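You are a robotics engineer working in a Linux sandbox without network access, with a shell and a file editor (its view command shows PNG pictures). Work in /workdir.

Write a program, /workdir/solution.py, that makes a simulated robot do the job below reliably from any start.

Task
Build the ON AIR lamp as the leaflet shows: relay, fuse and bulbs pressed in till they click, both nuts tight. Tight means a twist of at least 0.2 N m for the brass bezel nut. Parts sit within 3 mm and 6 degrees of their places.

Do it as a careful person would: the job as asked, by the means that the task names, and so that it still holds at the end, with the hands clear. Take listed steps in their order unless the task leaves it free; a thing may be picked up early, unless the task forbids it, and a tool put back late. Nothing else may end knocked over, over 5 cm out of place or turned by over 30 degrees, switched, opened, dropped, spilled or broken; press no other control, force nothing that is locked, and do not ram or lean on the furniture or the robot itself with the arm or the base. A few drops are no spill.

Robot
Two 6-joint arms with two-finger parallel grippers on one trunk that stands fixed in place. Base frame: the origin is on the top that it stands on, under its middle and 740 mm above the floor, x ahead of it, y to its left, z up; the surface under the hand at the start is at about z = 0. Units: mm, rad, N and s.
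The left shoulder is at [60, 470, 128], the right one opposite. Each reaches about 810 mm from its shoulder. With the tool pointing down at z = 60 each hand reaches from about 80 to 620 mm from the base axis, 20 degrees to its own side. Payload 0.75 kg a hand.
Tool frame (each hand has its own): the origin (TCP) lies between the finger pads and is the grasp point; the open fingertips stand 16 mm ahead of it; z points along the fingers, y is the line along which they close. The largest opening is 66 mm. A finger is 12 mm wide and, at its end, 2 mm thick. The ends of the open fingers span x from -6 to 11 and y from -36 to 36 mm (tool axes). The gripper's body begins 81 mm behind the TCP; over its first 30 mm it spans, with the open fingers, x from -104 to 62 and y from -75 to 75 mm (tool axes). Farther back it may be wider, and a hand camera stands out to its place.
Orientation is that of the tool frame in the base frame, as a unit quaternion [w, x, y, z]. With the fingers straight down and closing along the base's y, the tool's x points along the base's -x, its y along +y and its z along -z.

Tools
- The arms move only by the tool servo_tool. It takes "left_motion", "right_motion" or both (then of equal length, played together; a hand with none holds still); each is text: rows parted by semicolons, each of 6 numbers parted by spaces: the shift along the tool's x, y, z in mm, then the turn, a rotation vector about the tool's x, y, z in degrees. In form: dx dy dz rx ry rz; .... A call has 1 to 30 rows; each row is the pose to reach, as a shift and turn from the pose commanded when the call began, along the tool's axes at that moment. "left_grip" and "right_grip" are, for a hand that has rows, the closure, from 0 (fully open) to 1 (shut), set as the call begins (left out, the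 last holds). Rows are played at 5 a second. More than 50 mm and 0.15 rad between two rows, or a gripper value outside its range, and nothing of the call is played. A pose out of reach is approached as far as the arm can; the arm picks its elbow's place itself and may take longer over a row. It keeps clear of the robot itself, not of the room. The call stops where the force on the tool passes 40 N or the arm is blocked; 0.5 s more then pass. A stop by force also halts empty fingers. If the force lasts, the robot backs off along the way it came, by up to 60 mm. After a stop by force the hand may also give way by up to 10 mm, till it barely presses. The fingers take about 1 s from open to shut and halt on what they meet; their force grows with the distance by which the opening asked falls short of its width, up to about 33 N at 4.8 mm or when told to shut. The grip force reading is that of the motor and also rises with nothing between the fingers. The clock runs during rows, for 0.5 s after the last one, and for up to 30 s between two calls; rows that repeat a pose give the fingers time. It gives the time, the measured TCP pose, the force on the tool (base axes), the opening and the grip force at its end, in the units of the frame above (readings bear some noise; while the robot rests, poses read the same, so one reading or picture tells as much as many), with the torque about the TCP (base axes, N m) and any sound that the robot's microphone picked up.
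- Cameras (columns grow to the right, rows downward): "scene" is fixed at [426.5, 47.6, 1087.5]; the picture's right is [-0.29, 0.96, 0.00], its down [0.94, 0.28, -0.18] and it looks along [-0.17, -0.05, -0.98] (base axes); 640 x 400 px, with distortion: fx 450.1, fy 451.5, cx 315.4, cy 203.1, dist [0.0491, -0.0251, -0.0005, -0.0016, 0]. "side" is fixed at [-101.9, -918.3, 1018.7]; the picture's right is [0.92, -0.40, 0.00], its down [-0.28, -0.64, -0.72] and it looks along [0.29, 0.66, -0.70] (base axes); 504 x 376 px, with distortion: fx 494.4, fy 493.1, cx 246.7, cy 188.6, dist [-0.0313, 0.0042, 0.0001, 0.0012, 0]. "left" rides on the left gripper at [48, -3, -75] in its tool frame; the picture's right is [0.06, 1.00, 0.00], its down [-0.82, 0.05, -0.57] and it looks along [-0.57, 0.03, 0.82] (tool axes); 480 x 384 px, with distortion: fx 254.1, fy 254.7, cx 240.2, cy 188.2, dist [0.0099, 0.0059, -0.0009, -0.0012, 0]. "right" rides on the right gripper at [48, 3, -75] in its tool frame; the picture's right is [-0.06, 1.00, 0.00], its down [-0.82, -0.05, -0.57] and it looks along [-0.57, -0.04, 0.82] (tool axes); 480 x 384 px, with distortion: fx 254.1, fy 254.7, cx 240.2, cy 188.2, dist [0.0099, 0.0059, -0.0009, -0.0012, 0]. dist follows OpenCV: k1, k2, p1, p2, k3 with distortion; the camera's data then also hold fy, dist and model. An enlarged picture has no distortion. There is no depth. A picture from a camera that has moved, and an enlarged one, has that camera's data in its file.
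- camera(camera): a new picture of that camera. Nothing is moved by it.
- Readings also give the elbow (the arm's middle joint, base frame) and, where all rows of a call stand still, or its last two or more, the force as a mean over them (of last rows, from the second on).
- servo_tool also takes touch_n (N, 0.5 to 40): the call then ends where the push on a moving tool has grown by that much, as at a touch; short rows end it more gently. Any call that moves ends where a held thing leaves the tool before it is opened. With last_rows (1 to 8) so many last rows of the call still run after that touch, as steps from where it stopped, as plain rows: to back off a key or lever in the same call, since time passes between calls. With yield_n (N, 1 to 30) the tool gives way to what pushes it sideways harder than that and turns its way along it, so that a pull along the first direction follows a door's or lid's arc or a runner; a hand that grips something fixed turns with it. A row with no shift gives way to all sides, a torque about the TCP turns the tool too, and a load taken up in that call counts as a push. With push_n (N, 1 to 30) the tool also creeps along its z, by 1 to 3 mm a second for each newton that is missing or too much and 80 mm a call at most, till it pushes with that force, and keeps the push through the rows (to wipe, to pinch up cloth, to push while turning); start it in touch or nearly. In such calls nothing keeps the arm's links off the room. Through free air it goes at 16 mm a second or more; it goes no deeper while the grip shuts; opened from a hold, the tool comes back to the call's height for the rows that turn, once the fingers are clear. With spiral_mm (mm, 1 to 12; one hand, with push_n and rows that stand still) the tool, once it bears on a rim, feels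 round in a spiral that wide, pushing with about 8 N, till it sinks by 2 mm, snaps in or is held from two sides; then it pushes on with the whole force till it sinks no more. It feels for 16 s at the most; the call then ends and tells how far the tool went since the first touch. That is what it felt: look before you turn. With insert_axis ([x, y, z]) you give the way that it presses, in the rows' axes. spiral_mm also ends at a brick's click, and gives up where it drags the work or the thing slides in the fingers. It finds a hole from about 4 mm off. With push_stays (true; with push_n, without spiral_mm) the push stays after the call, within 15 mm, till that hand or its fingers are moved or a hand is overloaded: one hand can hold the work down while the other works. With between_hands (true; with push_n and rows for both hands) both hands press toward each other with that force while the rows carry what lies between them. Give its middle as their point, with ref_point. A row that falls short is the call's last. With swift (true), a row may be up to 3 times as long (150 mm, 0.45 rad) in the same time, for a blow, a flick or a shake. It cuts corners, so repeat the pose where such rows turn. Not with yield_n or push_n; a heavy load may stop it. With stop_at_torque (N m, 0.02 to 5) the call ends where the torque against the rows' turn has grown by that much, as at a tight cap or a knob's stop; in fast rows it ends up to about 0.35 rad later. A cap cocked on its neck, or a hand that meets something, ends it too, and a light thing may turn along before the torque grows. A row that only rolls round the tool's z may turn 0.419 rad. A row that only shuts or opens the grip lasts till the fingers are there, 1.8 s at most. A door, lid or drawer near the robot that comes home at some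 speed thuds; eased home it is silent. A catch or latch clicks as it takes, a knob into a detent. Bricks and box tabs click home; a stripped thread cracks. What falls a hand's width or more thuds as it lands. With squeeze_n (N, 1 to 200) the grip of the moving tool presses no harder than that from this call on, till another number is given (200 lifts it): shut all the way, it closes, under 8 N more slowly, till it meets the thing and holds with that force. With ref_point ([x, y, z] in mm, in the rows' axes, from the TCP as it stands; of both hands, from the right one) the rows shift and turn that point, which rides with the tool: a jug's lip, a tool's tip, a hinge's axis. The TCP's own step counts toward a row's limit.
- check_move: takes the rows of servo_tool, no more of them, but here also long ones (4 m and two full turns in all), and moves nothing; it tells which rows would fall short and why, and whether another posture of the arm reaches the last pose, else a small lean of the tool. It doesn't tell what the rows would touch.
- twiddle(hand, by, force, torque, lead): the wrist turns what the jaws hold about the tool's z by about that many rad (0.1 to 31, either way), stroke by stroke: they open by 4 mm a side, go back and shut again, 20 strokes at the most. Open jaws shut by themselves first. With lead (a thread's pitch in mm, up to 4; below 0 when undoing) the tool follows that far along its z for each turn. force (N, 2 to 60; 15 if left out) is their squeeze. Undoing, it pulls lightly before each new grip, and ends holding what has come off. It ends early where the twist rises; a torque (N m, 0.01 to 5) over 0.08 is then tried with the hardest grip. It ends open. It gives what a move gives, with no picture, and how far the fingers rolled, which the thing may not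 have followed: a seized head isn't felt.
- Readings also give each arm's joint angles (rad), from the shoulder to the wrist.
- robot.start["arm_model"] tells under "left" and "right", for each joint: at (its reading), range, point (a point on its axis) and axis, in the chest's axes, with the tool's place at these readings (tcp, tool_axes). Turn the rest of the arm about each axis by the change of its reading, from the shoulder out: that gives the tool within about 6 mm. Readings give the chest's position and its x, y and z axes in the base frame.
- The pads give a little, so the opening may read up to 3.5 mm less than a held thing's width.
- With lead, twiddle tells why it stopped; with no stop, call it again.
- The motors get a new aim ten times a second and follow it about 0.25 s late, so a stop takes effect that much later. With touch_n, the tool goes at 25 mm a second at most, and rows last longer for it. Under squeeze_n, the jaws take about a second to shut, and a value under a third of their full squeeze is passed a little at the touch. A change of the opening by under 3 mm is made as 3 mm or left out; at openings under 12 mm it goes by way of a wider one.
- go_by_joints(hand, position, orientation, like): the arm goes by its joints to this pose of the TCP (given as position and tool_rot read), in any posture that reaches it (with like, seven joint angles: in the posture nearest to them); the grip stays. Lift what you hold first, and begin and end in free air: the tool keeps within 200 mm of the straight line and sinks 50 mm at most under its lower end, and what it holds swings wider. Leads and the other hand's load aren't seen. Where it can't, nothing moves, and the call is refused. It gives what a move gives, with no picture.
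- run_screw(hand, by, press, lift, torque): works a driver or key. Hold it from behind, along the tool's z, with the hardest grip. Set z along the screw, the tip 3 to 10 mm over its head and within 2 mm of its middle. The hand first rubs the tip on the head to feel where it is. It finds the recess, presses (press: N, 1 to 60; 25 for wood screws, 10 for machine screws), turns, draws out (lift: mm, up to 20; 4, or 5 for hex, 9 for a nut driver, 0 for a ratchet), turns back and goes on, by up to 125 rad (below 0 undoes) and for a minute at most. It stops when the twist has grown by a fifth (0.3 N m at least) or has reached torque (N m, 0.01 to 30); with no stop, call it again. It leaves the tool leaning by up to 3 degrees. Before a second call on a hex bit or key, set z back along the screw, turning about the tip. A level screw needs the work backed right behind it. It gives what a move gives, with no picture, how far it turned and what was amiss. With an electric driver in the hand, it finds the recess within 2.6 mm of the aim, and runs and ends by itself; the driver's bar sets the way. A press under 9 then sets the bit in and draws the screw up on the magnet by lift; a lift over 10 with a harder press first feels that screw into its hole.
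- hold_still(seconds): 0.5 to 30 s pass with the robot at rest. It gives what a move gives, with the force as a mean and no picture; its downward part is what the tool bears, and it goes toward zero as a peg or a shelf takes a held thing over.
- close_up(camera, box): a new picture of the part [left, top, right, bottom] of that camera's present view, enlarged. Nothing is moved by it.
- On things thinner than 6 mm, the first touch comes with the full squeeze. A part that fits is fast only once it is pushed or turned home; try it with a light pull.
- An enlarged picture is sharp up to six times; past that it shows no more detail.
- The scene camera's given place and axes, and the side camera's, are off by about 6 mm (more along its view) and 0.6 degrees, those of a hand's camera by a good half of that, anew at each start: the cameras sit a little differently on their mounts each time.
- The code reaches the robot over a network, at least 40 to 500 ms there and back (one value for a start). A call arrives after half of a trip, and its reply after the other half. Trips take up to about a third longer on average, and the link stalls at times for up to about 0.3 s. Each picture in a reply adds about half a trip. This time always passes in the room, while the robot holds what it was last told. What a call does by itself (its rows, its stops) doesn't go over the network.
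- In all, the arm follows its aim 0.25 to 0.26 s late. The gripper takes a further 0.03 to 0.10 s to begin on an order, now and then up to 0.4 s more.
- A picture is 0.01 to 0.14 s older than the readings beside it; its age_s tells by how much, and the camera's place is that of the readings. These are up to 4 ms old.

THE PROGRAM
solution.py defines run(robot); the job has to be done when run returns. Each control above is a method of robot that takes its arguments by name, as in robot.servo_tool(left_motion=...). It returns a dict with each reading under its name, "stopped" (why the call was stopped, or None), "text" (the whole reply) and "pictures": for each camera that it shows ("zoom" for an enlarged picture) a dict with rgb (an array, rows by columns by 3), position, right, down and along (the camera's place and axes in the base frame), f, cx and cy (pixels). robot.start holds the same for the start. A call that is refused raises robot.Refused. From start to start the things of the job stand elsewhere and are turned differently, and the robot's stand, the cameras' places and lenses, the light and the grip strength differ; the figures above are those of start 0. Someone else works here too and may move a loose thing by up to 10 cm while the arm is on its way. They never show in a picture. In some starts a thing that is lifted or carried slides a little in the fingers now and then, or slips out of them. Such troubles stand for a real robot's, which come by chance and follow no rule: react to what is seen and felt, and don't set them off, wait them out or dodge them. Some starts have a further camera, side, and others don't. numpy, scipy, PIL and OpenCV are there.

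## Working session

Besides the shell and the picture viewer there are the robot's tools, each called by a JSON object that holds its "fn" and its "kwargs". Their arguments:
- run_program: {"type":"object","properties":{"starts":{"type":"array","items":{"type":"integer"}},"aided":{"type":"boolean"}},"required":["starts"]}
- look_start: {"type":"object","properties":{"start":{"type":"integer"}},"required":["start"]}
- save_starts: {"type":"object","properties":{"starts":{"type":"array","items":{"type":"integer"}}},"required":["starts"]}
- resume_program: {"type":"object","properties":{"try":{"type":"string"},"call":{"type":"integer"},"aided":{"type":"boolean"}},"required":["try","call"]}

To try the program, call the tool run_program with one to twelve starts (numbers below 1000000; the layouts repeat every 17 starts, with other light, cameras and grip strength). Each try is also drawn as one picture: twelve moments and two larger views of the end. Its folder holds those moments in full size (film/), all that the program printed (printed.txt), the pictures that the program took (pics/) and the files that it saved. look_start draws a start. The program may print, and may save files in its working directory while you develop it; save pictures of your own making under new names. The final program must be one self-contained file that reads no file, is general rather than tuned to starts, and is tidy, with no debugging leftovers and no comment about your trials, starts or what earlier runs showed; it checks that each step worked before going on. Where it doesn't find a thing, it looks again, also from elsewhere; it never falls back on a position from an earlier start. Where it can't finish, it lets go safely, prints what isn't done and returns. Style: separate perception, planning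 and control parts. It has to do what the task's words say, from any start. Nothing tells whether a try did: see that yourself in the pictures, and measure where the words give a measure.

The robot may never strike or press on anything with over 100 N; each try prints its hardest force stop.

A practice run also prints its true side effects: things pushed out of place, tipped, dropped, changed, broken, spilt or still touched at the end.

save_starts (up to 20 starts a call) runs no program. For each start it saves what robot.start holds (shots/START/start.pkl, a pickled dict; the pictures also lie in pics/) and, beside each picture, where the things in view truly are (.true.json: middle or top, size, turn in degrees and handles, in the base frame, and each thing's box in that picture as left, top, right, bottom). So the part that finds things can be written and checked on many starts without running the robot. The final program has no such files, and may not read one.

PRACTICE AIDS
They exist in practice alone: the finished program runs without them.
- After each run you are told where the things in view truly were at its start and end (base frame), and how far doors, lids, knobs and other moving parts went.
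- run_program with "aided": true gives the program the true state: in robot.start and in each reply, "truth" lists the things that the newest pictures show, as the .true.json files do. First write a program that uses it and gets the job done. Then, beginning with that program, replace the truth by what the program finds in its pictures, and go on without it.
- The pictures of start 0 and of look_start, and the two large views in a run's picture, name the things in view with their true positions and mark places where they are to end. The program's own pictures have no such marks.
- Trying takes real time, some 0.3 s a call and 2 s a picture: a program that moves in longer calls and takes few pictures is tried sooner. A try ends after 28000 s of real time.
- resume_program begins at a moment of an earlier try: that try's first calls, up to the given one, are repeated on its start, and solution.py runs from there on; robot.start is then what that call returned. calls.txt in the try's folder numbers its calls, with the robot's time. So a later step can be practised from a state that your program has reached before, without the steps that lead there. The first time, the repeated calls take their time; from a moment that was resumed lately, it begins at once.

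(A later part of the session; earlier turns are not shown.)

{"fn": "run_program", "kwargs": {"starts": [101,102,103,104,105,106,107,108,109,110,111,112], "aided": false}}

```text
start 101: the program ran to its end; ended at 1796 s after 919 calls; force stops 0; side effects: none; picture: runs/043_start101/film.png
truly, at the start (base frame, mm): white reflector grid middle [370.0, -65.0, 32.0], turned -90.0 degrees; red letter lens middle [280.0, -432.0, 21.0], turned -13.0 degrees; red letter lens middle [200.0, -417.0, 21.0], turned 93.0 degrees; red letter lens middle [170.0, 166.0, 17.0], turned -177.0 degrees; red letter lens middle [468.0, 341.0, 19.0], turned 62.0 degrees; red letter lens middle [151.0, 90.0, 11.0], turned 24.0 degrees; black lamp bezel middle [463.0, -65.0, 22.0], turned -90.0 degrees; blue tally relay middle [385.0, 201.0, 19.0], turned 83.0 degrees; orange fuse carrier middle [539.0, -411.0, 7.0], turned 72.0 degrees; push-in bulb middle [345.0, 197.0, 19.0], turned 168.0 degrees; push-in bulb middle [329.0, 327.0, 19.0], turned 151.0 degrees; push-in bulb middle [418.0, 148.0, 19.0], turned -170.0 degrees; push-in bulb middle [417.0, -430.0, 19.0], turned -170.0 degrees; push-in bulb middle [398.0, -477.0, 11.0], turned -112.0 degrees; brass bezel nut middle [287.0, -292.0, 17.0], turned 99.0 degrees; brass bezel nut middle [381.0, -377.0, 17.0], turned 118.0 degrees
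truly, at the end (base frame, mm): white reflector grid middle [253.0, -64.0, 48.0], turned -91.0 degrees; red letter lens middle [256.0, 55.0, 71.0], turned -91.0 degrees; red letter lens middle [254.0, 7.0, 71.0], turned -91.0 degrees; red letter lens middle [253.0, -89.0, 71.0], turned -91.0 degrees; red letter lens middle [252.0, -137.0, 71.0], turned -91.0 degrees; red letter lens middle [252.0, -185.0, 71.0], turned -91.0 degrees; black lamp bezel middle [254.0, -66.0, 73.0], turned -91.0 degrees; blue tally relay middle [266.0, -41.0, 35.0], turned 88.0 degrees; orange fuse carrier middle [240.0, -41.0, 32.0], turned 5.0 degrees; push-in bulb middle [255.0, 7.0, 37.0], turned 149.0 degrees; push-in bulb middle [255.0, 55.0, 37.0], turned 178.0 degrees; push-in bulb middle [253.0, -89.0, 37.0], turned 104.0 degrees; push-in bulb middle [252.0, -137.0, 37.0], turned -166.0 degrees; push-in bulb middle [252.0, -185.0, 37.0], turned -165.0 degrees; brass bezel nut middle [256.0, 93.0, 83.0], turned 80.0 degrees; brass bezel nut middle [251.0, -223.0, 83.0], turned 37.0 degrees
The lamp is built.

start 102: the program ran to its end; ended at 392 s after 216 calls; force stops 0; side effects: none; picture: runs/043_start102/film.png
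truly, at the start (base frame, mm): white reflector grid middle [370.0, -65.0, 32.0], turned -90.0 degrees; red letter lens middle [263.0, -352.0, 21.0], turned -14.0 degrees; red letter lens middle [165.0, -181.0, 16.0], turned -85.0 degrees; red letter lens middle [257.0, 288.0, 21.0], turned 73.0 degrees; red letter lens middle [370.0, 227.0, 21.0], turned 77.0 degrees; red letter lens middle [153.0, 124.0, 11.0], turned -88.0 degrees; black lamp bezel middle [463.0, -65.0, 22.0], turned -90.0 degrees; blue tally relay middle [415.0, 353.0, 13.0], turned -59.0 degrees; orange fuse carrier middle [365.0, -278.0, 17.0], turned 142.0 degrees; push-in bulb middle [341.0, 374.0, 9.0], turned -150.0 degrees; push-in bulb middle [348.0, 319.0, 19.0], turned -147.0 degrees; push-in bulb middle [496.0, 319.0, 19.0], turned -119.0 degrees; push-in bulb middle [455.0, -298.0, 18.0], turned 68.0 degrees; push-in bulb middle [475.0, -396.0, 19.0], turned 175.0 degrees; brass bezel nut middle [371.0, -442.0, 17.0], turned -18.0 degrees; brass bezel nut middle [492.0, -332.0, 17.0], turned 176.0 degrees
truly, at the end (base frame, mm): white reflector grid middle [370.0, -65.0, 32.0], turned -90.0 degrees; red letter lens middle [263.0, -352.0, 21.0], turned -14.0 degrees; red letter lens middle [165.0, -181.0, 16.0], turned -85.0 degrees; red letter lens middle [257.0, 288.0, 21.0], turned 73.0 degrees; red letter lens middle [370.0, 227.0, 21.0], turned 77.0 degrees; red letter lens middle [153.0, 124.0, 11.0], turned -88.0 degrees; black lamp bezel middle [463.0, -65.0, 22.0], turned -90.0 degrees; blue tally relay middle [284.0, 208.0, 19.0], turned -60.0 degrees; orange fuse carrier middle [246.0, -41.0, 32.0], turned -180.0 degrees; push-in bulb middle [341.0, 374.0, 9.0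], turned -150.0 degrees; push-in bulb middle [348.0, 319.0, 19.0], turned -147.0 degrees; push-in bulb middle [496.0, 319.0, 19.0], turned -119.0 degrees; push-in bulb middle [455.0, -298.0, 18.0], turned 68.0 degrees; push-in bulb middle [475.0, -396.0, 19.0], turned 175.0 degrees; brass bezel nut middle [371.0, -442.0, 17.0], turned -18.0 degrees; brass bezel nut middle [492.0, -332.0, 17.0], turned 176.0 degrees
Setback: the relay cannot be looked at.
Setback: the relay cannot be looked at.
Setback: the relay cannot be looked at.
Setback: the relay cannot be looked at.
Setback: the relay cannot be looked at.
Setback: the relay cannot be looked at.
Setback: the relay cannot be looked at.
Not done: relay, bulb, bulb, bulb, bulb, bulb, grid, lens A, lens N, lens I, lens O, lens R, bezel, nut, nut.

start 103: the program ran to its end; ended at 1794 s after 949 calls; force stops 0; side effects: none; picture: runs/043_start103/film.png
truly, at the start (base frame, mm): white reflector grid middle [370.0, 35.0, 32.0], turned -90.0 degrees; red letter lens middle [170.0, -60.0, 17.0], turned -38.0 degrees; red letter lens middle [230.0, -377.0, 17.0], turned 88.0 degrees; red letter lens middle [147.0, 274.0, 11.0], turned 120.0 degrees; red letter lens middle [453.0, 473.0, 11.0], turned -68.0 degrees; red letter lens middle [282.0, 366.0, 21.0], turned -115.0 degrees; black lamp bezel middle [463.0, 35.0, 22.0], turned -90.0 degrees; blue tally relay middle [323.0, 259.0, 19.0], turned -18.0 degrees; orange fuse carrier middle [296.0, -186.0, 17.0], turned 136.0 degrees; push-in bulb middle [477.0, 261.0, 19.0], turned -60.0 degrees; push-in bulb middle [381.0, 459.0, 9.0], turned 60.0 degrees; push-in bulb middle [318.0, 460.0, 9.0], turned -122.0 degrees; push-in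 bulb middle [307.0, -274.0, 19.0], turned -61.0 degrees; push-in bulb middle [339.0, -359.0, 19.0], turned -146.0 degrees; brass bezel nut middle [504.0, -340.0, 17.0], turned 21.0 degrees; brass bezel nut middle [379.0, -269.0, 17.0], turned 25.0 degrees
truly, at the end (base frame, mm): white reflector grid middle [254.0, 31.0, 48.0], turned -88.0 degrees; red letter lens middle [251.0, 151.0, 71.0], turned -88.0 degrees; red letter lens middle [252.0, 103.0, 71.0], turned -88.0 degrees; red letter lens middle [254.0, 7.0, 71.0], turned -89.0 degrees; red letter lens middle [255.0, -41.0, 71.0], turned -89.0 degrees; red letter lens middle [257.0, -89.0, 71.0], turned -89.0 degrees; black lamp bezel middle [254.0, 31.0, 73.0], turned -89.0 degrees; blue tally relay middle [266.0, 55.0, 35.0], turned 92.0 degrees; orange fuse carrier middle [240.0, 54.0, 32.0], turned -122.0 degrees; push-in bulb middle [255.0, 6.0, 37.0], turned -133.0 degrees; push-in bulb middle [252.0, 102.0, 37.0], turned -179.0 degrees; push-in bulb middle [251.0, 150.0, 37.0], turned -136.0 degrees; push-in bulb middle [258.0, -90.0, 37.0], turned -147.0 degrees; brass bezel nut middle [259.0, -128.0, 83.0], turned -5.0 degrees; brass bezel nut middle [250.0, 188.0, 83.0], turned 9.0 degrees; teal t-shirt middle [319.0, -534.0, 36.0], its own corners (two of the hem, then the upper outer ends) [[395.0, -537.0, 1.0], [312.0, -563.0, 2.0], [292.0, -445.0, 10.0], [374.0, -600.0, 1.0]], the middle of its top edge [236.0, -476.0, 2.0], 17% lying open
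The lamp is built.

start 104: the program ran to its end; ended at 1996 s after 960 calls; force stops 0; side effects: none; picture: runs/043_start104/film.png
truly, at the start (base frame, mm): white reflector grid middle [370.0, -65.0, 32.0], turned -90.0 degrees; red letter lens middle [269.0, -392.0, 21.0], turned -108.0 degrees; red letter lens middle [153.0, -226.0, 11.0], turned 171.0 degrees; red letter lens middle [172.0, 202.0, 17.0], turned -177.0 degrees; red letter lens middle [425.0, 352.0, 17.0], turned 65.0 degrees; red letter lens middle [288.0, 238.0, 21.0], turned 121.0 degrees; black lamp bezel middle [463.0, -65.0, 22.0], turned -90.0 degrees; blue tally relay middle [474.0, 215.0, 19.0], turned 177.0 degrees; orange fuse carrier middle [384.0, -290.0, 17.0], turned -148.0 degrees; push-in bulb middle [359.0, 241.0, 19.0], turned -92.0 degrees; push-in bulb middle [301.0, 161.0, 19.0], turned 17.0 degrees; push-in bulb middle [306.0, 364.0, 9.0], turned 145.0 degrees; push-in bulb middle [459.0, -291.0, 19.0], turned -57.0 degrees; push-in bulb middle [488.0, -463.0, 19.0], turned -148.0 degrees; brass bezel nut middle [404.0, -374.0, 17.0], turned -95.0 degrees; brass bezel nut middle [317.0, -297.0, 17.0], turned 134.0 degrees
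truly, at the end (base frame, mm): white reflector grid middle [256.0, -65.0, 48.0], turned -91.0 degrees; red letter lens middle [258.0, 55.0, 71.0], turned 90.0 degrees; red letter lens middle [257.0, 7.0, 71.0], turned -91.0 degrees; red letter lens middle [256.0, -89.0, 71.0], turned -91.0 degrees; red letter lens middle [255.0, -137.0, 71.0], turned -91.0 degrees; red letter lens middle [254.0, -185.0, 71.0], turned -91.0 degrees; black lamp bezel middle [256.0, -66.0, 73.0], turned -91.0 degrees; blue tally relay middle [268.0, -41.0, 35.0], turned 88.0 degrees; orange fuse carrier middle [242.0, -41.0, 32.0], turned -176.0 degrees; push-in bulb middle [257.0, 7.0, 37.0], turned 133.0 degrees; push-in bulb middle [255.0, -89.0, 37.0], turned 91.0 degrees; push-in bulb middle [257.0, 55.0, 37.0], turned -61.0 degrees; push-in bulb middle [255.0, -137.0, 37.0], turned 163.0 degrees; push-in bulb middle [254.0, -185.0, 37.0], turned 148.0 degrees; brass bezel nut middle [254.0, -223.0, 83.0], turned -75.0 degrees; brass bezel nut middle [258.0, 93.0, 83.0], turned 51.0 degrees
The lamp is built.

start 105: the program ran to its end; ended at 1826 s after 955 calls; force stops 0; side effects: none; picture: runs/043_start105/film.png
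truly, at the start (base frame, mm): white reflector grid middle [370.0, 35.0, 32.0], turned -90.0 degrees; red letter lens middle [172.0, -74.0, 17.0], turned 174.0 degrees; red letter lens middle [175.0, -313.0, 18.0], turned -178.0 degrees; red letter lens middle [292.0, 301.0, 21.0], turned 107.0 degrees; red letter lens middle [423.0, 493.0, 11.0], turned 113.0 degrees; red letter lens middle [193.0, 373.0, 21.0], turned -112.0 degrees; black lamp bezel middle [463.0, 35.0, 22.0], turned -90.0 degrees; blue tally relay middle [348.0, 401.0, 19.0], turned 179.0 degrees; orange fuse carrier middle [358.0, -237.0, 17.0], turned -102.0 degrees; push-in bulb middle [425.0, 431.0, 19.0], turned -53.0 degrees; push-in bulb middle [490.0, 353.0, 19.0], turned 43.0 degrees; push-in bulb middle [383.0, 335.0, 19.0], turned 121.0 degrees; push-in bulb middle [495.0, -336.0, 19.0], turned -25.0 degrees; push-in bulb middle [420.0, -193.0, 19.0], turned 168.0 degrees; brass bezel nut middle [402.0, -360.0, 17.0], turned 30.0 degrees; brass bezel nut middle [398.0, -239.0, 17.0], turned -155.0 degrees
truly, at the end (base frame, mm): white reflector grid middle [253.0, 35.0, 48.0], turned -90.0 degrees; red letter lens middle [253.0, 155.0, 71.0], turned 90.0 degrees; red letter lens middle [253.0, 107.0, 71.0], turned 90.0 degrees; red letter lens middle [254.0, 11.0, 71.0], turned -90.0 degrees; red letter lens middle [254.0, -37.0, 71.0], turned 90.0 degrees; red letter lens middle [254.0, -85.0, 71.0], turned -90.0 degrees; black lamp bezel middle [253.0, 34.0, 73.0], turned -90.0 degrees; blue tally relay middle [265.0, 59.0, 35.0], turned 90.0 degrees; orange fuse carrier middle [239.0, 59.0, 32.0], turned -151.0 degrees; push-in bulb middle [253.0, 155.0, 37.0], turned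 -135.0 degrees; push-in bulb middle [253.0, 107.0, 37.0], turned -164.0 degrees; push-in bulb middle [253.0, 11.0, 37.0], turned -176.0 degrees; push-in bulb middle [254.0, -85.0, 37.0], turned 179.0 degrees; push-in bulb middle [254.0, -37.0, 37.0], turned -135.0 degrees; brass bezel nut middle [254.0, -123.0, 83.0], turned -31.0 degrees; brass bezel nut middle [253.0, 193.0, 83.0], turned -97.0 degrees
The lamp is built.

start 106: the program ran to its end; ended at 2393 s after 1203 calls; force stops 0; side effects: none; picture: runs/043_start106/film.png
truly, at the start (base frame, mm): white reflector grid middle [370.0, 35.0, 32.0], turned -90.0 degrees; red letter lens middle [170.0, -351.0, 17.0], turned 115.0 degrees; red letter lens middle [285.0, -207.0, 21.0], turned -153.0 degrees; red letter lens middle [265.0, 297.0, 21.0], turned 158.0 degrees; red letter lens middle [330.0, 477.0, 11.0], turned 65.0 degrees; red letter lens middle [165.0, 224.0, 16.0], turned 170.0 degrees; black lamp bezel middle [463.0, 35.0, 22.0], turned -90.0 degrees; blue tally relay middle [424.0, 263.0, 19.0], turned -129.0 degrees; orange fuse carrier middle [428.0, -194.0, 17.0], turned 167.0 degrees; push-in bulb middle [363.0, 370.0, 19.0], turned 19.0 degrees; push-in bulb middle [502.0, 443.0, 14.0], turned 77.0 degrees; push-in bulb middle [402.0, 314.0, 19.0], turned -63.0 degrees; push-in bulb middle [495.0, -249.0, 19.0], turned -169.0 degrees; push-in bulb middle [416.0, -300.0, 19.0], turned -120.0 degrees; brass bezel nut middle [382.0, -341.0, 17.0], turned -72.0 degrees; brass bezel nut middle [493.0, -297.0, 17.0], turned -37.0 degrees
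truly, at the end (base frame, mm): white reflector grid middle [255.0, 36.0, 48.0], turned -90.0 degrees; red letter lens middle [255.0, 155.0, 71.0], turned -90.0 degrees; red letter lens middle [255.0, 108.0, 71.0], turned 90.0 degrees; red letter lens middle [255.0, 12.0, 71.0], turned -90.0 degrees; red letter lens middle [256.0, -36.0, 71.0], turned -90.0 degrees; red letter lens middle [255.0, -84.0, 71.0], turned -90.0 degrees; black lamp bezel middle [255.0, 36.0, 73.0], turned -90.0 degrees; blue tally relay middle [267.0, 60.0, 35.0], turned -90.0 degrees; orange fuse carrier middle [241.0, 59.0, 32.0], turned -146.0 degrees; push-in bulb middle [255.0, 108.0, 37.0], turned -177.0 degrees; push-in bulb middle [255.0, 156.0, 37.0], turned 165.0 degrees; push-in bulb middle [256.0, 12.0, 37.0], turned 133.0 degrees; push-in bulb middle [256.0, -36.0, 37.0], turned 176.0 degrees; push-in bulb middle [256.0, -84.0, 37.0], turned -139.0 degrees; brass bezel nut middle [256.0, -122.0, 83.0], turned -108.0 degrees; brass bezel nut middle [255.0, 194.0, 83.0], turned -113.0 degrees
Setback: the relay does not go into its seat.
Setback: the lens O is not where it was seen.
The lamp is built.

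start 107: the program ran to its end; ended at 2130 s after 1005 calls; force stops 0; side effects: none; picture: runs/043_start107/film.png
truly, at the start (base frame, mm): white reflector grid middle [351.0, 68.0, 32.0], turned -87.0 degrees; red letter lens middle [224.0, -324.0, 21.0], turned -166.0 degrees; red letter lens middle [152.0, -80.0, 15.0], turned 50.0 degrees; red letter lens middle [173.0, 256.0, 17.0], turned -179.0 degrees; red letter lens middle [512.0, 420.0, 19.0], turned -166.0 degrees; red letter lens middle [251.0, 353.0, 21.0], turned 8.0 degrees; black lamp bezel middle [463.0, 35.0, 22.0], turned -90.0 degrees; blue tally relay middle [330.0, 457.0, 9.0], turned 88.0 degrees; orange fuse carrier middle [469.0, -182.0, 17.0], turned 172.0 degrees; push-in bulb middle [350.0, 374.0, 19.0], turned -104.0 degrees; push-in bulb middle [310.0, 355.0, 19.0], turned -165.0 degrees; push-in bulb middle [383.0, 381.0, 19.0], turned 177.0 degrees; push-in bulb middle [427.0, -171.0, 19.0], turned -103.0 degrees; push-in bulb middle [403.0, -264.0, 19.0], turned -97.0 degrees; brass bezel nut middle [504.0, -234.0, 17.0], turned -103.0 degrees; brass bezel nut middle [417.0, -374.0, 10.0], turned -160.0 degrees
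truly, at the end (base frame, mm): white reflector grid middle [256.0, 35.0, 48.0], turned -90.0 degrees; red letter lens middle [256.0, 155.0, 71.0], turned 91.0 degrees; red letter lens middle [256.0, 108.0, 71.0], turned -90.0 degrees; red letter lens middle [256.0, 11.0, 71.0], turned -90.0 degrees; red letter lens middle [257.0, -37.0, 71.0], turned 90.0 degrees; red letter lens middle [256.0, -84.0, 71.0], turned -90.0 degrees; black lamp bezel middle [257.0, 34.0, 73.0], turned -90.0 degrees; blue tally relay middle [269.0, 59.0, 35.0], turned 90.0 degrees; orange fuse carrier middle [243.0, 59.0, 32.0], turned 175.0 degrees; push-in bulb middle [256.0, 107.0, 37.0], turned -165.0 degrees; push-in bulb middle [257.0, 11.0, 37.0], turned -135.0 degrees; push-in bulb middle [256.0, 155.0, 37.0], turned -104.0 degrees; push-in bulb middle [257.0, -37.0, 37.0], turned -152.0 degrees; push-in bulb middle [257.0, -85.0, 37.0], turned 106.0 degrees; brass bezel nut middle [256.0, 193.0, 83.0], turned -128.0 degrees; brass bezel nut middle [257.0, -123.0, 83.0], turned 120.0 degrees
The lamp is built.

start 108: the program ran to its end; ended at 2050 s after 1040 calls; force stops 0; side effects: none; picture: runs/043_start108/film.png
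truly, at the start (base frame, mm): white reflector grid middle [370.0, 35.0, 32.0], turned -90.0 degrees; red letter lens middle [269.0, -357.0, 21.0], turned -87.0 degrees; red letter lens middle [220.0, -221.0, 21.0], turned -76.0 degrees; red letter lens middle [153.0, 253.0, 11.0], turned 12.0 degrees; red letter lens middle [391.0, 405.0, 21.0], turned -120.0 degrees; red letter lens middle [200.0, 403.0, 21.0], turned 74.0 degrees; black lamp bezel middle [463.0, 35.0, 22.0], turned -90.0 degrees; blue tally relay middle [372.0, 304.0, 19.0], turned 83.0 degrees; orange fuse carrier middle [433.0, -172.0, 17.0], turned -117.0 degrees; push-in bulb middle [460.0, 467.0, 9.0], turned -73.0 degrees; push-in bulb middle [305.0, 276.0, 19.0], turned -142.0 degrees; push-in bulb middle [434.0, 266.0, 18.0], turned -146.0 degrees; push-in bulb middle [485.0, -167.0, 19.0], turned -110.0 degrees; push-in bulb middle [324.0, -298.0, 19.0], turned -101.0 degrees; brass bezel nut middle [514.0, -293.0, 9.0], turned 107.0 degrees; brass bezel nut middle [390.0, -354.0, 17.0], turned 159.0 degrees
truly, at the end (base frame, mm): white reflector grid middle [254.0, 35.0, 48.0], turned -90.0 degrees; red letter lens middle [254.0, 155.0, 71.0], turned -90.0 degrees; red letter lens middle [254.0, 107.0, 71.0], turned -90.0 degrees; red letter lens middle [255.0, 10.0, 71.0], turned -90.0 degrees; red letter lens middle [254.0, -36.0, 71.0], turned 90.0 degrees; red letter lens middle [255.0, -84.0, 71.0], turned -90.0 degrees; black lamp bezel middle [254.0, 34.0, 73.0], turned -90.0 degrees; blue tally relay middle [266.0, 59.0, 35.0], turned 90.0 degrees; orange fuse carrier middle [240.0, 59.0, 32.0], turned -123.0 degrees; push-in bulb middle [254.0, 107.0, 37.0], turned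 -180.0 degrees; push-in bulb middle [255.0, 11.0, 37.0], turned 150.0 degrees; push-in bulb middle [255.0, -37.0, 37.0], turned -150.0 degrees; push-in bulb middle [255.0, -85.0, 37.0], turned -178.0 degrees; brass bezel nut middle [254.0, 193.0, 83.0], turned 157.0 degrees; brass bezel nut middle [256.0, -123.0, 83.0], turned 72.0 degrees; teal t-shirt middle [319.0, -534.0, 36.0], its own corners (two of the hem, then the upper outer ends) [[395.0, -537.0, 1.0], [312.0, -563.0, 2.0], [292.0, -445.0, 10.0], [374.0, -600.0, 1.0]], the middle of its top edge [236.0, -476.0, 2.0], 17% lying open
Setback: the relay has moved.
Setback: the arm was stopped: stopped in row 6 (left hand): the held thing left the tool; the commanded pose is now the measured one.
The lamp is built.

start 109: the program ran to its end; ended at 2097 s after 966 calls; force stops 0; side effects: none; picture: runs/043_start109/film.png
truly, at the start (base frame, mm): white reflector grid middle [370.0, 35.0, 32.0], turned -90.0 degrees; red letter lens middle [152.0, -309.0, 11.0], turned 7.0 degrees; red letter lens middle [147.0, -78.0, 11.0], turned 53.0 degrees; red letter lens middle [286.0, 331.0, 21.0], turned 123.0 degrees; red letter lens middle [417.0, 492.0, 11.0], turned -71.0 degrees; red letter lens middle [147.0, 340.0, 11.0], turned 81.0 degrees; black lamp bezel middle [463.0, 35.0, 22.0], turned -90.0 degrees; blue tally relay middle [336.0, 262.0, 19.0], turned 123.0 degrees; orange fuse carrier middle [473.0, -158.0, 17.0], turned -18.0 degrees; push-in bulb middle [493.0, 279.0, 19.0], turned -81.0 degrees; push-in bulb middle [491.0, 323.0, 19.0], turned -96.0 degrees; push-in bulb middle [416.0, 253.0, 19.0], turned -137.0 degrees; push-in bulb middle [361.0, -220.0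, 19.0], turned -90.0 degrees; push-in bulb middle [392.0, -291.0, 19.0], turned 163.0 degrees; brass bezel nut middle [489.0, -210.0, 17.0], turned 42.0 degrees; brass bezel nut middle [494.0, -328.0, 17.0], turned -156.0 degrees
truly, at the end (base frame, mm): white reflector grid middle [257.0, 35.0, 48.0], turned -90.0 degrees; red letter lens middle [258.0, 155.0, 71.0], turned -90.0 degrees; red letter lens middle [258.0, 107.0, 71.0], turned 90.0 degrees; red letter lens middle [257.0, 11.0, 71.0], turned -90.0 degrees; red letter lens middle [257.0, -37.0, 71.0], turned -91.0 degrees; red letter lens middle [255.0, -85.0, 71.0], turned -90.0 degrees; black lamp bezel middle [256.0, 35.0, 73.0], turned -90.0 degrees; blue tally relay middle [268.0, 58.0, 35.0], turned 89.0 degrees; orange fuse carrier middle [242.0, 59.0, 32.0], turned -147.0 degrees; push-in bulb middle [256.0, 10.0, 37.0], turned 134.0 degrees; push-in bulb middle [256.0, -38.0, 37.0], turned -152.0 degrees; push-in bulb middle [256.0, -86.0, 37.0], turned -164.0 degrees; brass bezel nut middle [257.0, 192.0, 83.0], turned 96.0 degrees; brass bezel nut middle [255.0, -124.0, 83.0], turned 141.0 degrees; teal t-shirt middle [319.0, -534.0, 36.0], its own corners (two of the hem, then the upper outer ends) [[395.0, -537.0, 1.0], [312.0, -563.0, 2.0], [292.0, -445.0, 10.0], [374.0, -600.0, 1.0]], the middle of its top edge [236.0, -476.0, 2.0], 17% lying open
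Setback: the lens I is not where it was seen.
The lamp is built.

start 110: the program ran to its end; ended at 2109 s after 1017 calls; force stops 0; side effects: none; picture: runs/043_start110/film.png
truly, at the start (base frame, mm): white reflector grid middle [362.0, 44.0, 32.0], turned -90.0 degrees; red letter lens middle [169.0, -288.0, 17.0], turned -23.0 degrees; red letter lens middle [283.0, -371.0, 19.0], turned 160.0 degrees; red letter lens middle [221.0, 305.0, 21.0], turned 2.0 degrees; red letter lens middle [306.0, 288.0, 21.0], turned 17.0 degrees; red letter lens middle [245.0, 375.0, 21.0], turned -90.0 degrees; black lamp bezel middle [463.0, 35.0, 22.0], turned -90.0 degrees; blue tally relay middle [511.0, 395.0, 17.0], turned 74.0 degrees; orange fuse carrier middle [461.0, -196.0, 17.0], turned -121.0 degrees; push-in bulb middle [346.0, 460.0, 8.0], turned 61.0 degrees; push-in bulb middle [375.0, 402.0, 19.0], turned -116.0 degrees; push-in bulb middle [448.0, 472.0, 9.0], turned 113.0 degrees; push-in bulb middle [451.0, -251.0, 30.0], turned 101.0 degrees; push-in bulb middle [340.0, -153.0, 19.0], turned 173.0 degrees; brass bezel nut middle [389.0, -177.0, 17.0], turned -18.0 degrees; brass bezel nut middle [404.0, -239.0, 17.0], turned -9.0 degrees
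truly, at the end (base frame, mm): white reflector grid middle [249.0, 35.0, 48.0], turned -90.0 degrees; red letter lens middle [249.0, 155.0, 71.0], turned -90.0 degrees; red letter lens middle [248.0, 106.0, 71.0], turned 90.0 degrees; red letter lens middle [249.0, 10.0, 71.0], turned -90.0 degrees; red letter lens middle [249.0, -37.0, 71.0], turned 89.0 degrees; red letter lens middle [249.0, -85.0, 71.0], turned -90.0 degrees; black lamp bezel middle [249.0, 34.0, 73.0], turned -90.0 degrees; blue tally relay middle [261.0, 58.0, 35.0], turned 90.0 degrees; orange fuse carrier middle [235.0, 58.0, 32.0], turned -125.0 degrees; push-in bulb middle [249.0, 154.0, 37.0], turned 45.0 degrees; push-in bulb middle [249.0, -86.0, 37.0], turned 150.0 degrees; push-in bulb middle [249.0, 106.0, 37.0], turned 180.0 degrees; push-in bulb middle [249.0, -38.0, 37.0], turned 161.0 degrees; push-in bulb middle [249.0, 10.0, 37.0], turned -135.0 degrees; brass bezel nut middle [249.0, 192.0, 83.0], turned -59.0 degrees; brass bezel nut middle [249.0, -124.0, 83.0], turned -47.0 degrees
Setback: the lens I has been moved.
The lamp is built.

start 111: the program ran to its end; ended at 2096 s after 1099 calls; force stops 0; side effects: none; picture: runs/043_start111/film.png
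truly, at the start (base frame, mm): white reflector grid middle [370.0, 35.0, 32.0], turned -90.0 degrees; red letter lens middle [229.0, -375.0, 18.0], turned -167.0 degrees; red letter lens middle [165.0, -115.0, 16.0], turned -170.0 degrees; red letter lens middle [210.0, 270.0, 21.0], turned 23.0 degrees; red letter lens middle [448.0, 481.0, 11.0], turned -133.0 degrees; red letter lens middle [273.0, 364.0, 21.0], turned -69.0 degrees; black lamp bezel middle [463.0, 35.0, 22.0], turned -90.0 degrees; blue tally relay middle [367.0, 300.0, 19.0], turned -99.0 degrees; orange fuse carrier middle [406.0, -171.0, 17.0], turned -39.0 degrees; push-in bulb middle [388.0, 388.0, 19.0], turned -126.0 degrees; push-in bulb middle [492.0, 334.0, 19.0], turned 152.0 degrees; push-in bulb middle [373.0, 459.0, 9.0], turned -133.0 degrees; push-in bulb middle [337.0, -203.0, 19.0], turned 84.0 degrees; push-in bulb middle [329.0, -288.0, 19.0], turned -42.0 degrees; brass bezel nut middle [487.0, -190.0, 17.0], turned -131.0 degrees; brass bezel nut middle [402.0, -284.0, 17.0], turned 145.0 degrees
truly, at the end (base frame, mm): white reflector grid middle [255.0, 35.0, 48.0], turned -90.0 degrees; red letter lens middle [256.0, 155.0, 71.0], turned 90.0 degrees; red letter lens middle [256.0, 107.0, 71.0], turned 90.0 degrees; red letter lens middle [255.0, 11.0, 71.0], turned -90.0 degrees; red letter lens middle [255.0, -37.0, 71.0], turned 91.0 degrees; red letter lens middle [255.0, -86.0, 71.0], turned -90.0 degrees; black lamp bezel middle [255.0, 34.0, 73.0], turned -90.0 degrees; blue tally relay middle [268.0, 59.0, 35.0], turned 90.0 degrees; orange fuse carrier middle [242.0, 59.0, 32.0], turned -147.0 degrees; push-in bulb middle [256.0, 107.0, 37.0], turned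 147.0 degrees; push-in bulb middle [255.0, 11.0, 37.0], turned 158.0 degrees; push-in bulb middle [256.0, 155.0, 37.0], turned -179.0 degrees; push-in bulb middle [255.0, -37.0, 37.0], turned -158.0 degrees; push-in bulb middle [255.0, -85.0, 37.0], turned 103.0 degrees; brass bezel nut middle [256.0, 193.0, 83.0], turned -30.0 degrees; brass bezel nut middle [255.0, -123.0, 83.0], turned 161.0 degrees
Setback: the bezel has been moved.
The lamp is built.

start 112: the program ran to its end; ended at 1780 s after 940 calls; force stops 0; side effects: none; picture: runs/043_start112/film.png
truly, at the start (base frame, mm): white reflector grid middle [370.0, 35.0, 32.0], turned -90.0 degrees; red letter lens middle [187.0, -345.0, 21.0], turned -64.0 degrees; red letter lens middle [153.0, -179.0, 15.0], turned 142.0 degrees; red letter lens middle [283.0, 289.0, 21.0], turned -176.0 degrees; red letter lens middle [509.0, 445.0, 18.0], turned 139.0 degrees; red letter lens middle [157.0, 285.0, 16.0], turned 111.0 degrees; black lamp bezel middle [463.0, 35.0, 22.0], turned -90.0 degrees; blue tally relay middle [308.0, 473.0, 9.0], turned -178.0 degrees; orange fuse carrier middle [533.0, -363.0, 7.0], turned 60.0 degrees; push-in bulb middle [402.0, 334.0, 19.0], turned 65.0 degrees; push-in bulb middle [303.0, 424.0, 19.0], turned 12.0 degrees; push-in bulb middle [395.0, 476.0, 9.0], turned 110.0 degrees; push-in bulb middle [383.0, -263.0, 19.0], turned -31.0 degrees; push-in bulb middle [376.0, -157.0, 19.0], turned 81.0 degrees; brass bezel nut middle [377.0, -215.0, 17.0], turned 86.0 degrees; brass bezel nut middle [338.0, -256.0, 17.0], turned -96.0 degrees
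truly, at the end (base frame, mm): white reflector grid middle [255.0, 35.0, 48.0], turned -90.0 degrees; red letter lens middle [254.0, 156.0, 71.0], turned -90.0 degrees; red letter lens middle [254.0, 107.0, 71.0], turned 90.0 degrees; red letter lens middle [254.0, 11.0, 71.0], turned -90.0 degrees; red letter lens middle [255.0, -37.0, 71.0], turned 90.0 degrees; red letter lens middle [255.0, -85.0, 71.0], turned -90.0 degrees; black lamp bezel middle [254.0, 36.0, 73.0], turned -90.0 degrees; blue tally relay middle [267.0, 59.0, 35.0], turned 89.0 degrees; orange fuse carrier middle [241.0, 59.0, 32.0], turned -5.0 degrees; push-in bulb middle [255.0, 11.0, 37.0], turned -167.0 degrees; push-in bulb middle [255.0, 107.0, 37.0], turned 164.0 degrees; push-in bulb middle [255.0, 155.0, 37.0], turned -179.0 degrees; push-in bulb middle [255.0, -85.0, 37.0], turned -149.0 degrees; push-in bulb middle [255.0, -37.0, 37.0], turned -165.0 degrees; brass bezel nut middle [255.0, 193.0, 83.0], turned -4.0 degrees; brass bezel nut middle [255.0, -123.0, 83.0], turned -129.0 degrees
The lamp is built.
```

View /workdir/runs/043_start102/film.png

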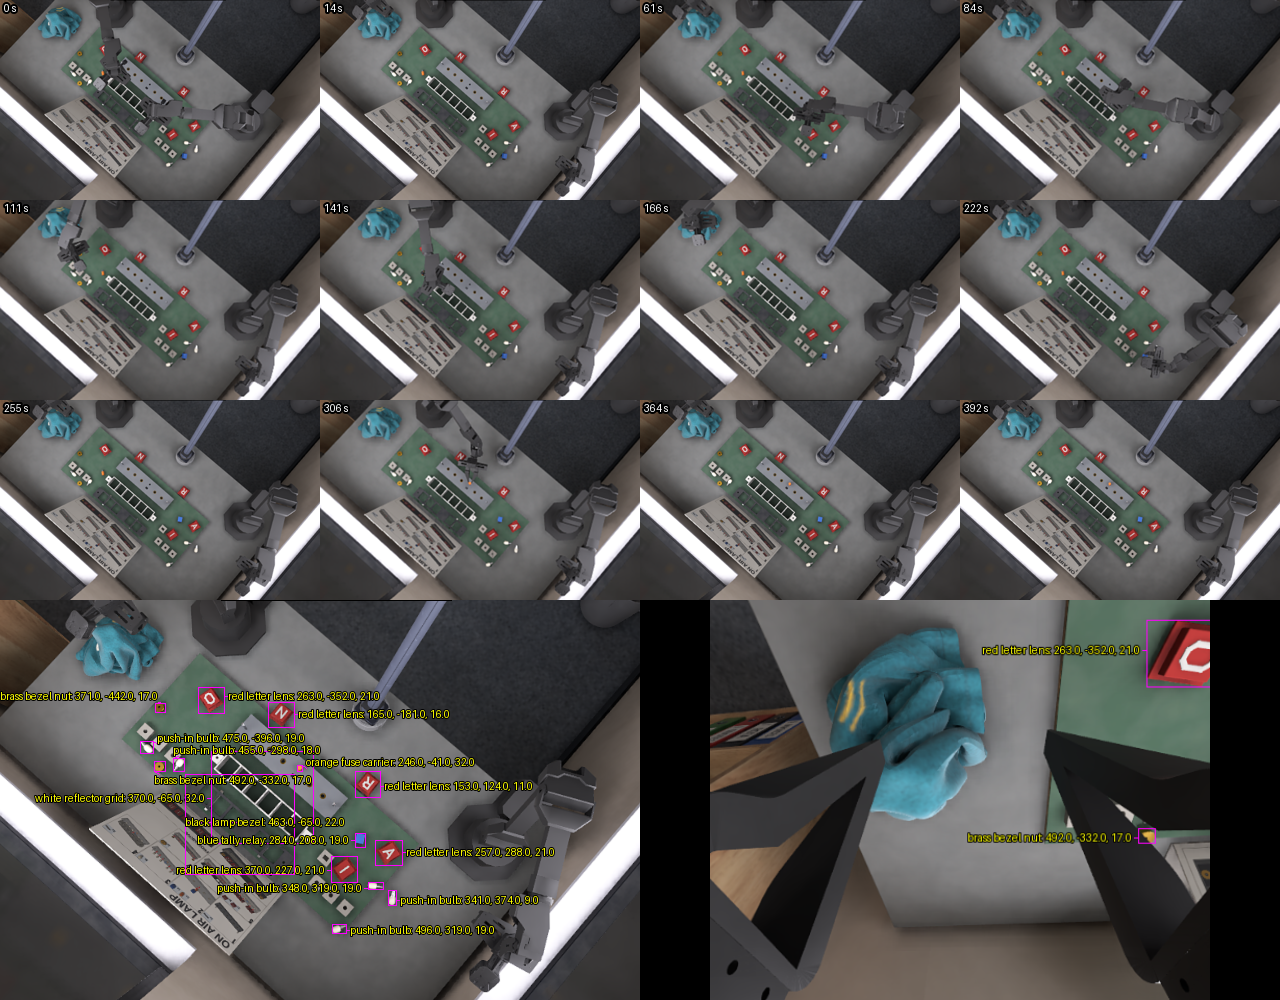

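View /workdir/runs/043_start110/film.png

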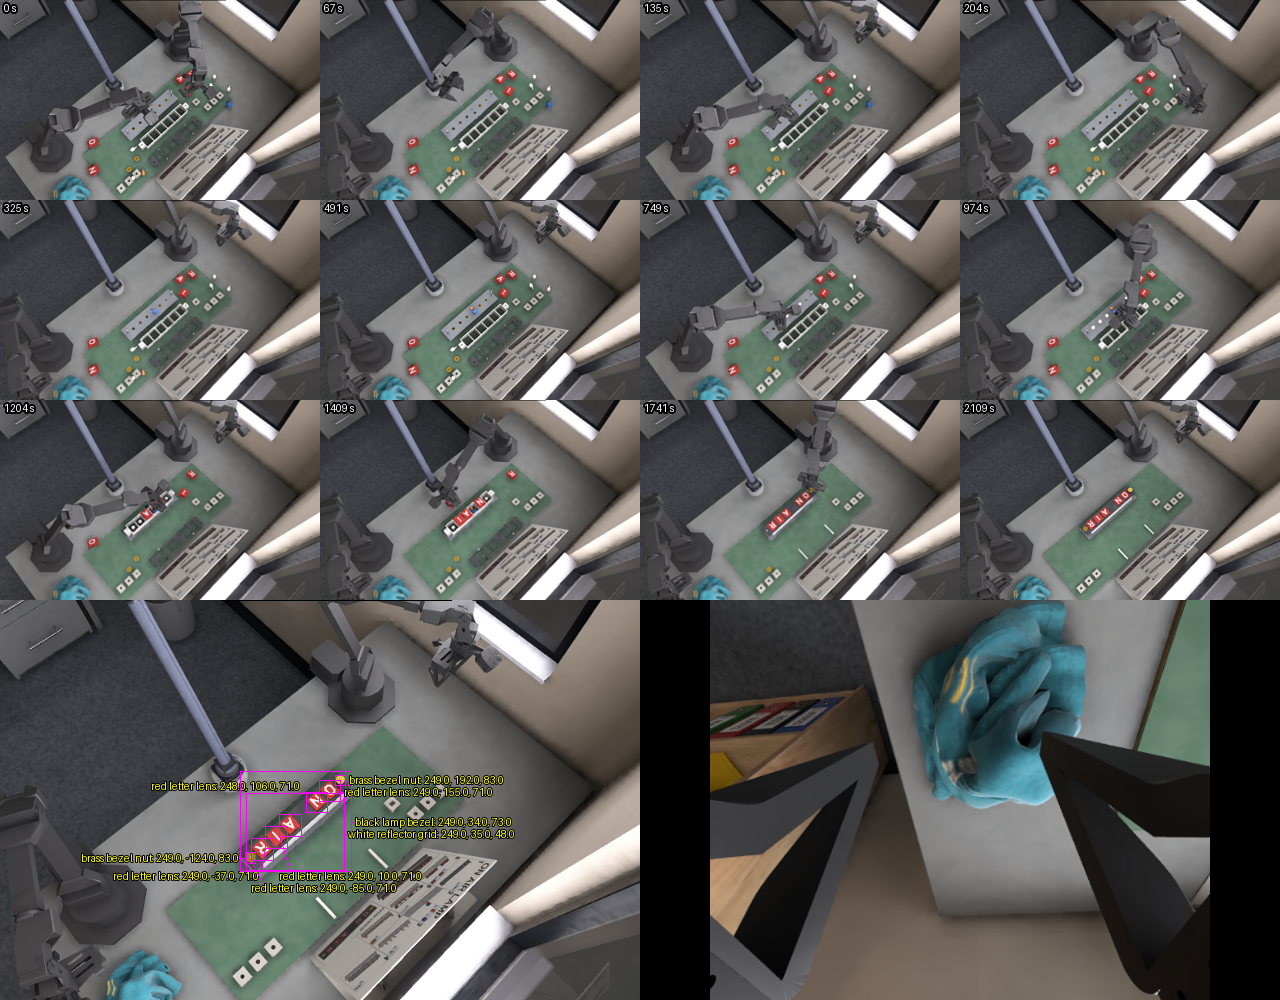

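```bash
cd /workdir; wc -l src/*; ls runs/043_start102 runs/043_start102/pics | head -150; cut -c1-150 runs/043_start102/calls.txt | tail -120
```

```text
   201 src/a_geom.py
   198 src/b_vision.py
   173 src/c_kit.py
   410 src/d_find.py
   149 src/e_arm.py
   269 src/f_motion.py
   428 src/g_plan.py
   320 src/h_bench.py
   438 src/i_skills.py
   106 src/j_job.py
    37 src/z_dev.py
  2729 total
runs/043_start102:
calls.txt
film
film.png
pics
printed.txt
solution.py

runs/043_start102/pics:
000_left.json
000_left.png
000_right.json
000_right.png
000_scene.json
000_scene.png
000_side.json
000_side.png
007_scene.json
007_scene.png
008_zoom.json
008_zoom.png
009_zoom.json
009_zoom.png
010_zoom.json
010_zoom.png
011_zoom.json
011_zoom.png
012_zoom.json
012_zoom.png
013_zoom.json
013_zoom.png
014_zoom.json
014_zoom.png
015_zoom.json
015_zoom.png
016_zoom.json
016_zoom.png
021_left.json
021_left.png
025_left.json
025_left.png
030_left.json
030_left.png
034_left.json
034_left.png
038_left.json
038_left.png
042_left.json
042_left.png
047_left.json
047_left.png
054_right.json
054_right.png
058_right.json
058_right.png
063_right.json
063_right.png
067_right.json
067_right.png
071_right.json
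071_right.png
075_right.json
075_right.png
078_right.json
078_right.png
084_right.json
084_right.png
091_left.json
091_left.png
096_left.json
096_left.png
101_left.json
101_left.png
110_left.json
110_left.png
113_left.json
113_left.png
123_scene.json
123_scene.png
124_zoom.json
124_zoom.png
125_zoom.json
125_zoom.png
126_zoom.json
126_zoom.png
127_zoom.json
127_zoom.png
128_zoom.json
128_zoom.png
129_zoom.json
129_zoom.png
130_zoom.json
130_zoom.png
131_zoom.json
131_zoom.png
132_zoom.json
132_zoom.png
135_scene.json
135_scene.png
136_zoom.json
136_zoom.png
137_zoom.json
137_zoom.png
138_zoom.json
138_zoom.png
139_zoom.json
139_zoom.png
140_zoom.json
140_zoom.png
141_zoom.json
141_zoom.png
142_zoom.json
142_zoom.png
143_zoom.json
143_zoom.png
144_zoom.json
144_zoom.png
147_right.json
147_right.png
151_right.json
151_right.png
154_right.json
154_right.png
162_right.json
162_right.png
167_right.json
167_right.png
191_right.json
191_right.png
198_scene.json
198_scene.png
199_zoom.json
199_zoom.png
200_zoom.json
200_zoom.png
201_zoom.json
201_zoom.png
202_zoom.json
202_zoom.png
203_zoom.json
203_zoom.png
204_zoom.json
204_zoom.png
205_zoom.json
205_zoom.png
206_zoom.json
206_zoom.png
207_zoom.json
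207_zoom.png
210_scene.json
97 244.4 s hold_still
98 245.8 s servo_tool
99 246.0 s camera
100 246.3 s close_up
101 246.7 s close_up
102 247.1 s close_up
103 247.4 s close_up
104 247.8 s close_up
105 248.2 s close_up
106 248.6 s close_up
107 249.0 s close_up
108 249.4 s close_up
109 253.4 s hold_still
110 254.8 s servo_tool
111 255.0 s camera
112 255.4 s close_up
113 255.8 s close_up
114 256.2 s close_up
115 256.6 s close_up
116 257.0 s close_up
117 257.4 s close_up
118 257.7 s close_up
119 258.1 s close_up
120 258.5 s close_up
121 265.6 s servo_tool
122 266.9 s hold_still
123 267.3 s camera
124 273.9 s servo_tool
125 275.2 s hold_still
126 275.4 s camera
127 284.7 s servo_tool
128 286.0 s hold_still
129 286.2 s camera
130 288.1 s servo_tool
131 289.1 s servo_tool
132 290.9 s servo_tool
133 292.4 s servo_tool
134 294.4 s servo_tool
135 295.7 s hold_still
136 295.9 s camera
137 303.1 s servo_tool
138 306.5 s servo_tool
139 307.8 s hold_still
140 308.0 s camera
141 310.2 s servo_tool
142 311.1 s servo_tool
143 312.1 s servo_tool
144 313.0 s servo_tool
145 314.0 s servo_tool
146 315.0 s servo_tool
147 316.0 s servo_tool
148 317.0 s servo_tool
149 317.9 s servo_tool
150 318.9 s servo_tool
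151 319.9 s servo_tool
152 321.7 s servo_tool
153 323.4 s servo_tool
154 325.2 s servo_tool
155 327.0 s servo_tool
156 328.7 s servo_tool
157 329.9 s servo_tool
158 331.4 s servo_tool
159 333.4 s servo_tool
160 337.2 s servo_tool
161 339.0 s servo_tool
162 340.2 s hold_still
163 340.5 s camera
164 343.0 s hold_still
165 344.3 s servo_tool
166 346.3 s servo_tool
167 353.1 s servo_tool
168 354.2 s servo_tool
169 354.5 s camera
170 354.9 s close_up
171 355.3 s close_up
172 355.7 s close_up
173 356.0 s close_up
174 356.4 s close_up
175 356.8 s close_up
176 357.2 s close_up
177 357.6 s close_up
178 358.0 s close_up
179 362.6 s hold_still
180 364.0 s servo_tool
181 364.2 s camera
182 364.6 s close_up
183 365.0 s close_up
184 365.4 s close_up
185 365.8 s close_up
186 366.1 s close_up
187 366.5 s close_up
188 366.9 s close_up
189 367.2 s close_up
190 367.6 s close_up
191 371.9 s hold_still
192 373.2 s servo_tool
193 373.4 s camera
194 373.8 s close_up
195 374.2 s close_up
196 374.6 s close_up
197 374.9 s close_up
198 375.3 s close_up
199 375.7 s close_up
200 376.1 s close_up
201 376.4 s close_up
202 376.8 s close_up
203 381.1 s hold_still
204 382.4 s servo_tool
205 382.7 s camera
206 383.0 s close_up
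207 383.4 s close_up
208 383.8 s close_up
209 384.2 s close_up
210 384.6 s close_up
211 384.9 s close_up
212 385.4 s close_up
213 385.8 s close_up
214 386.1 s close_up
215 390.5 s hold_still
216 391.9 s servo_tool
```

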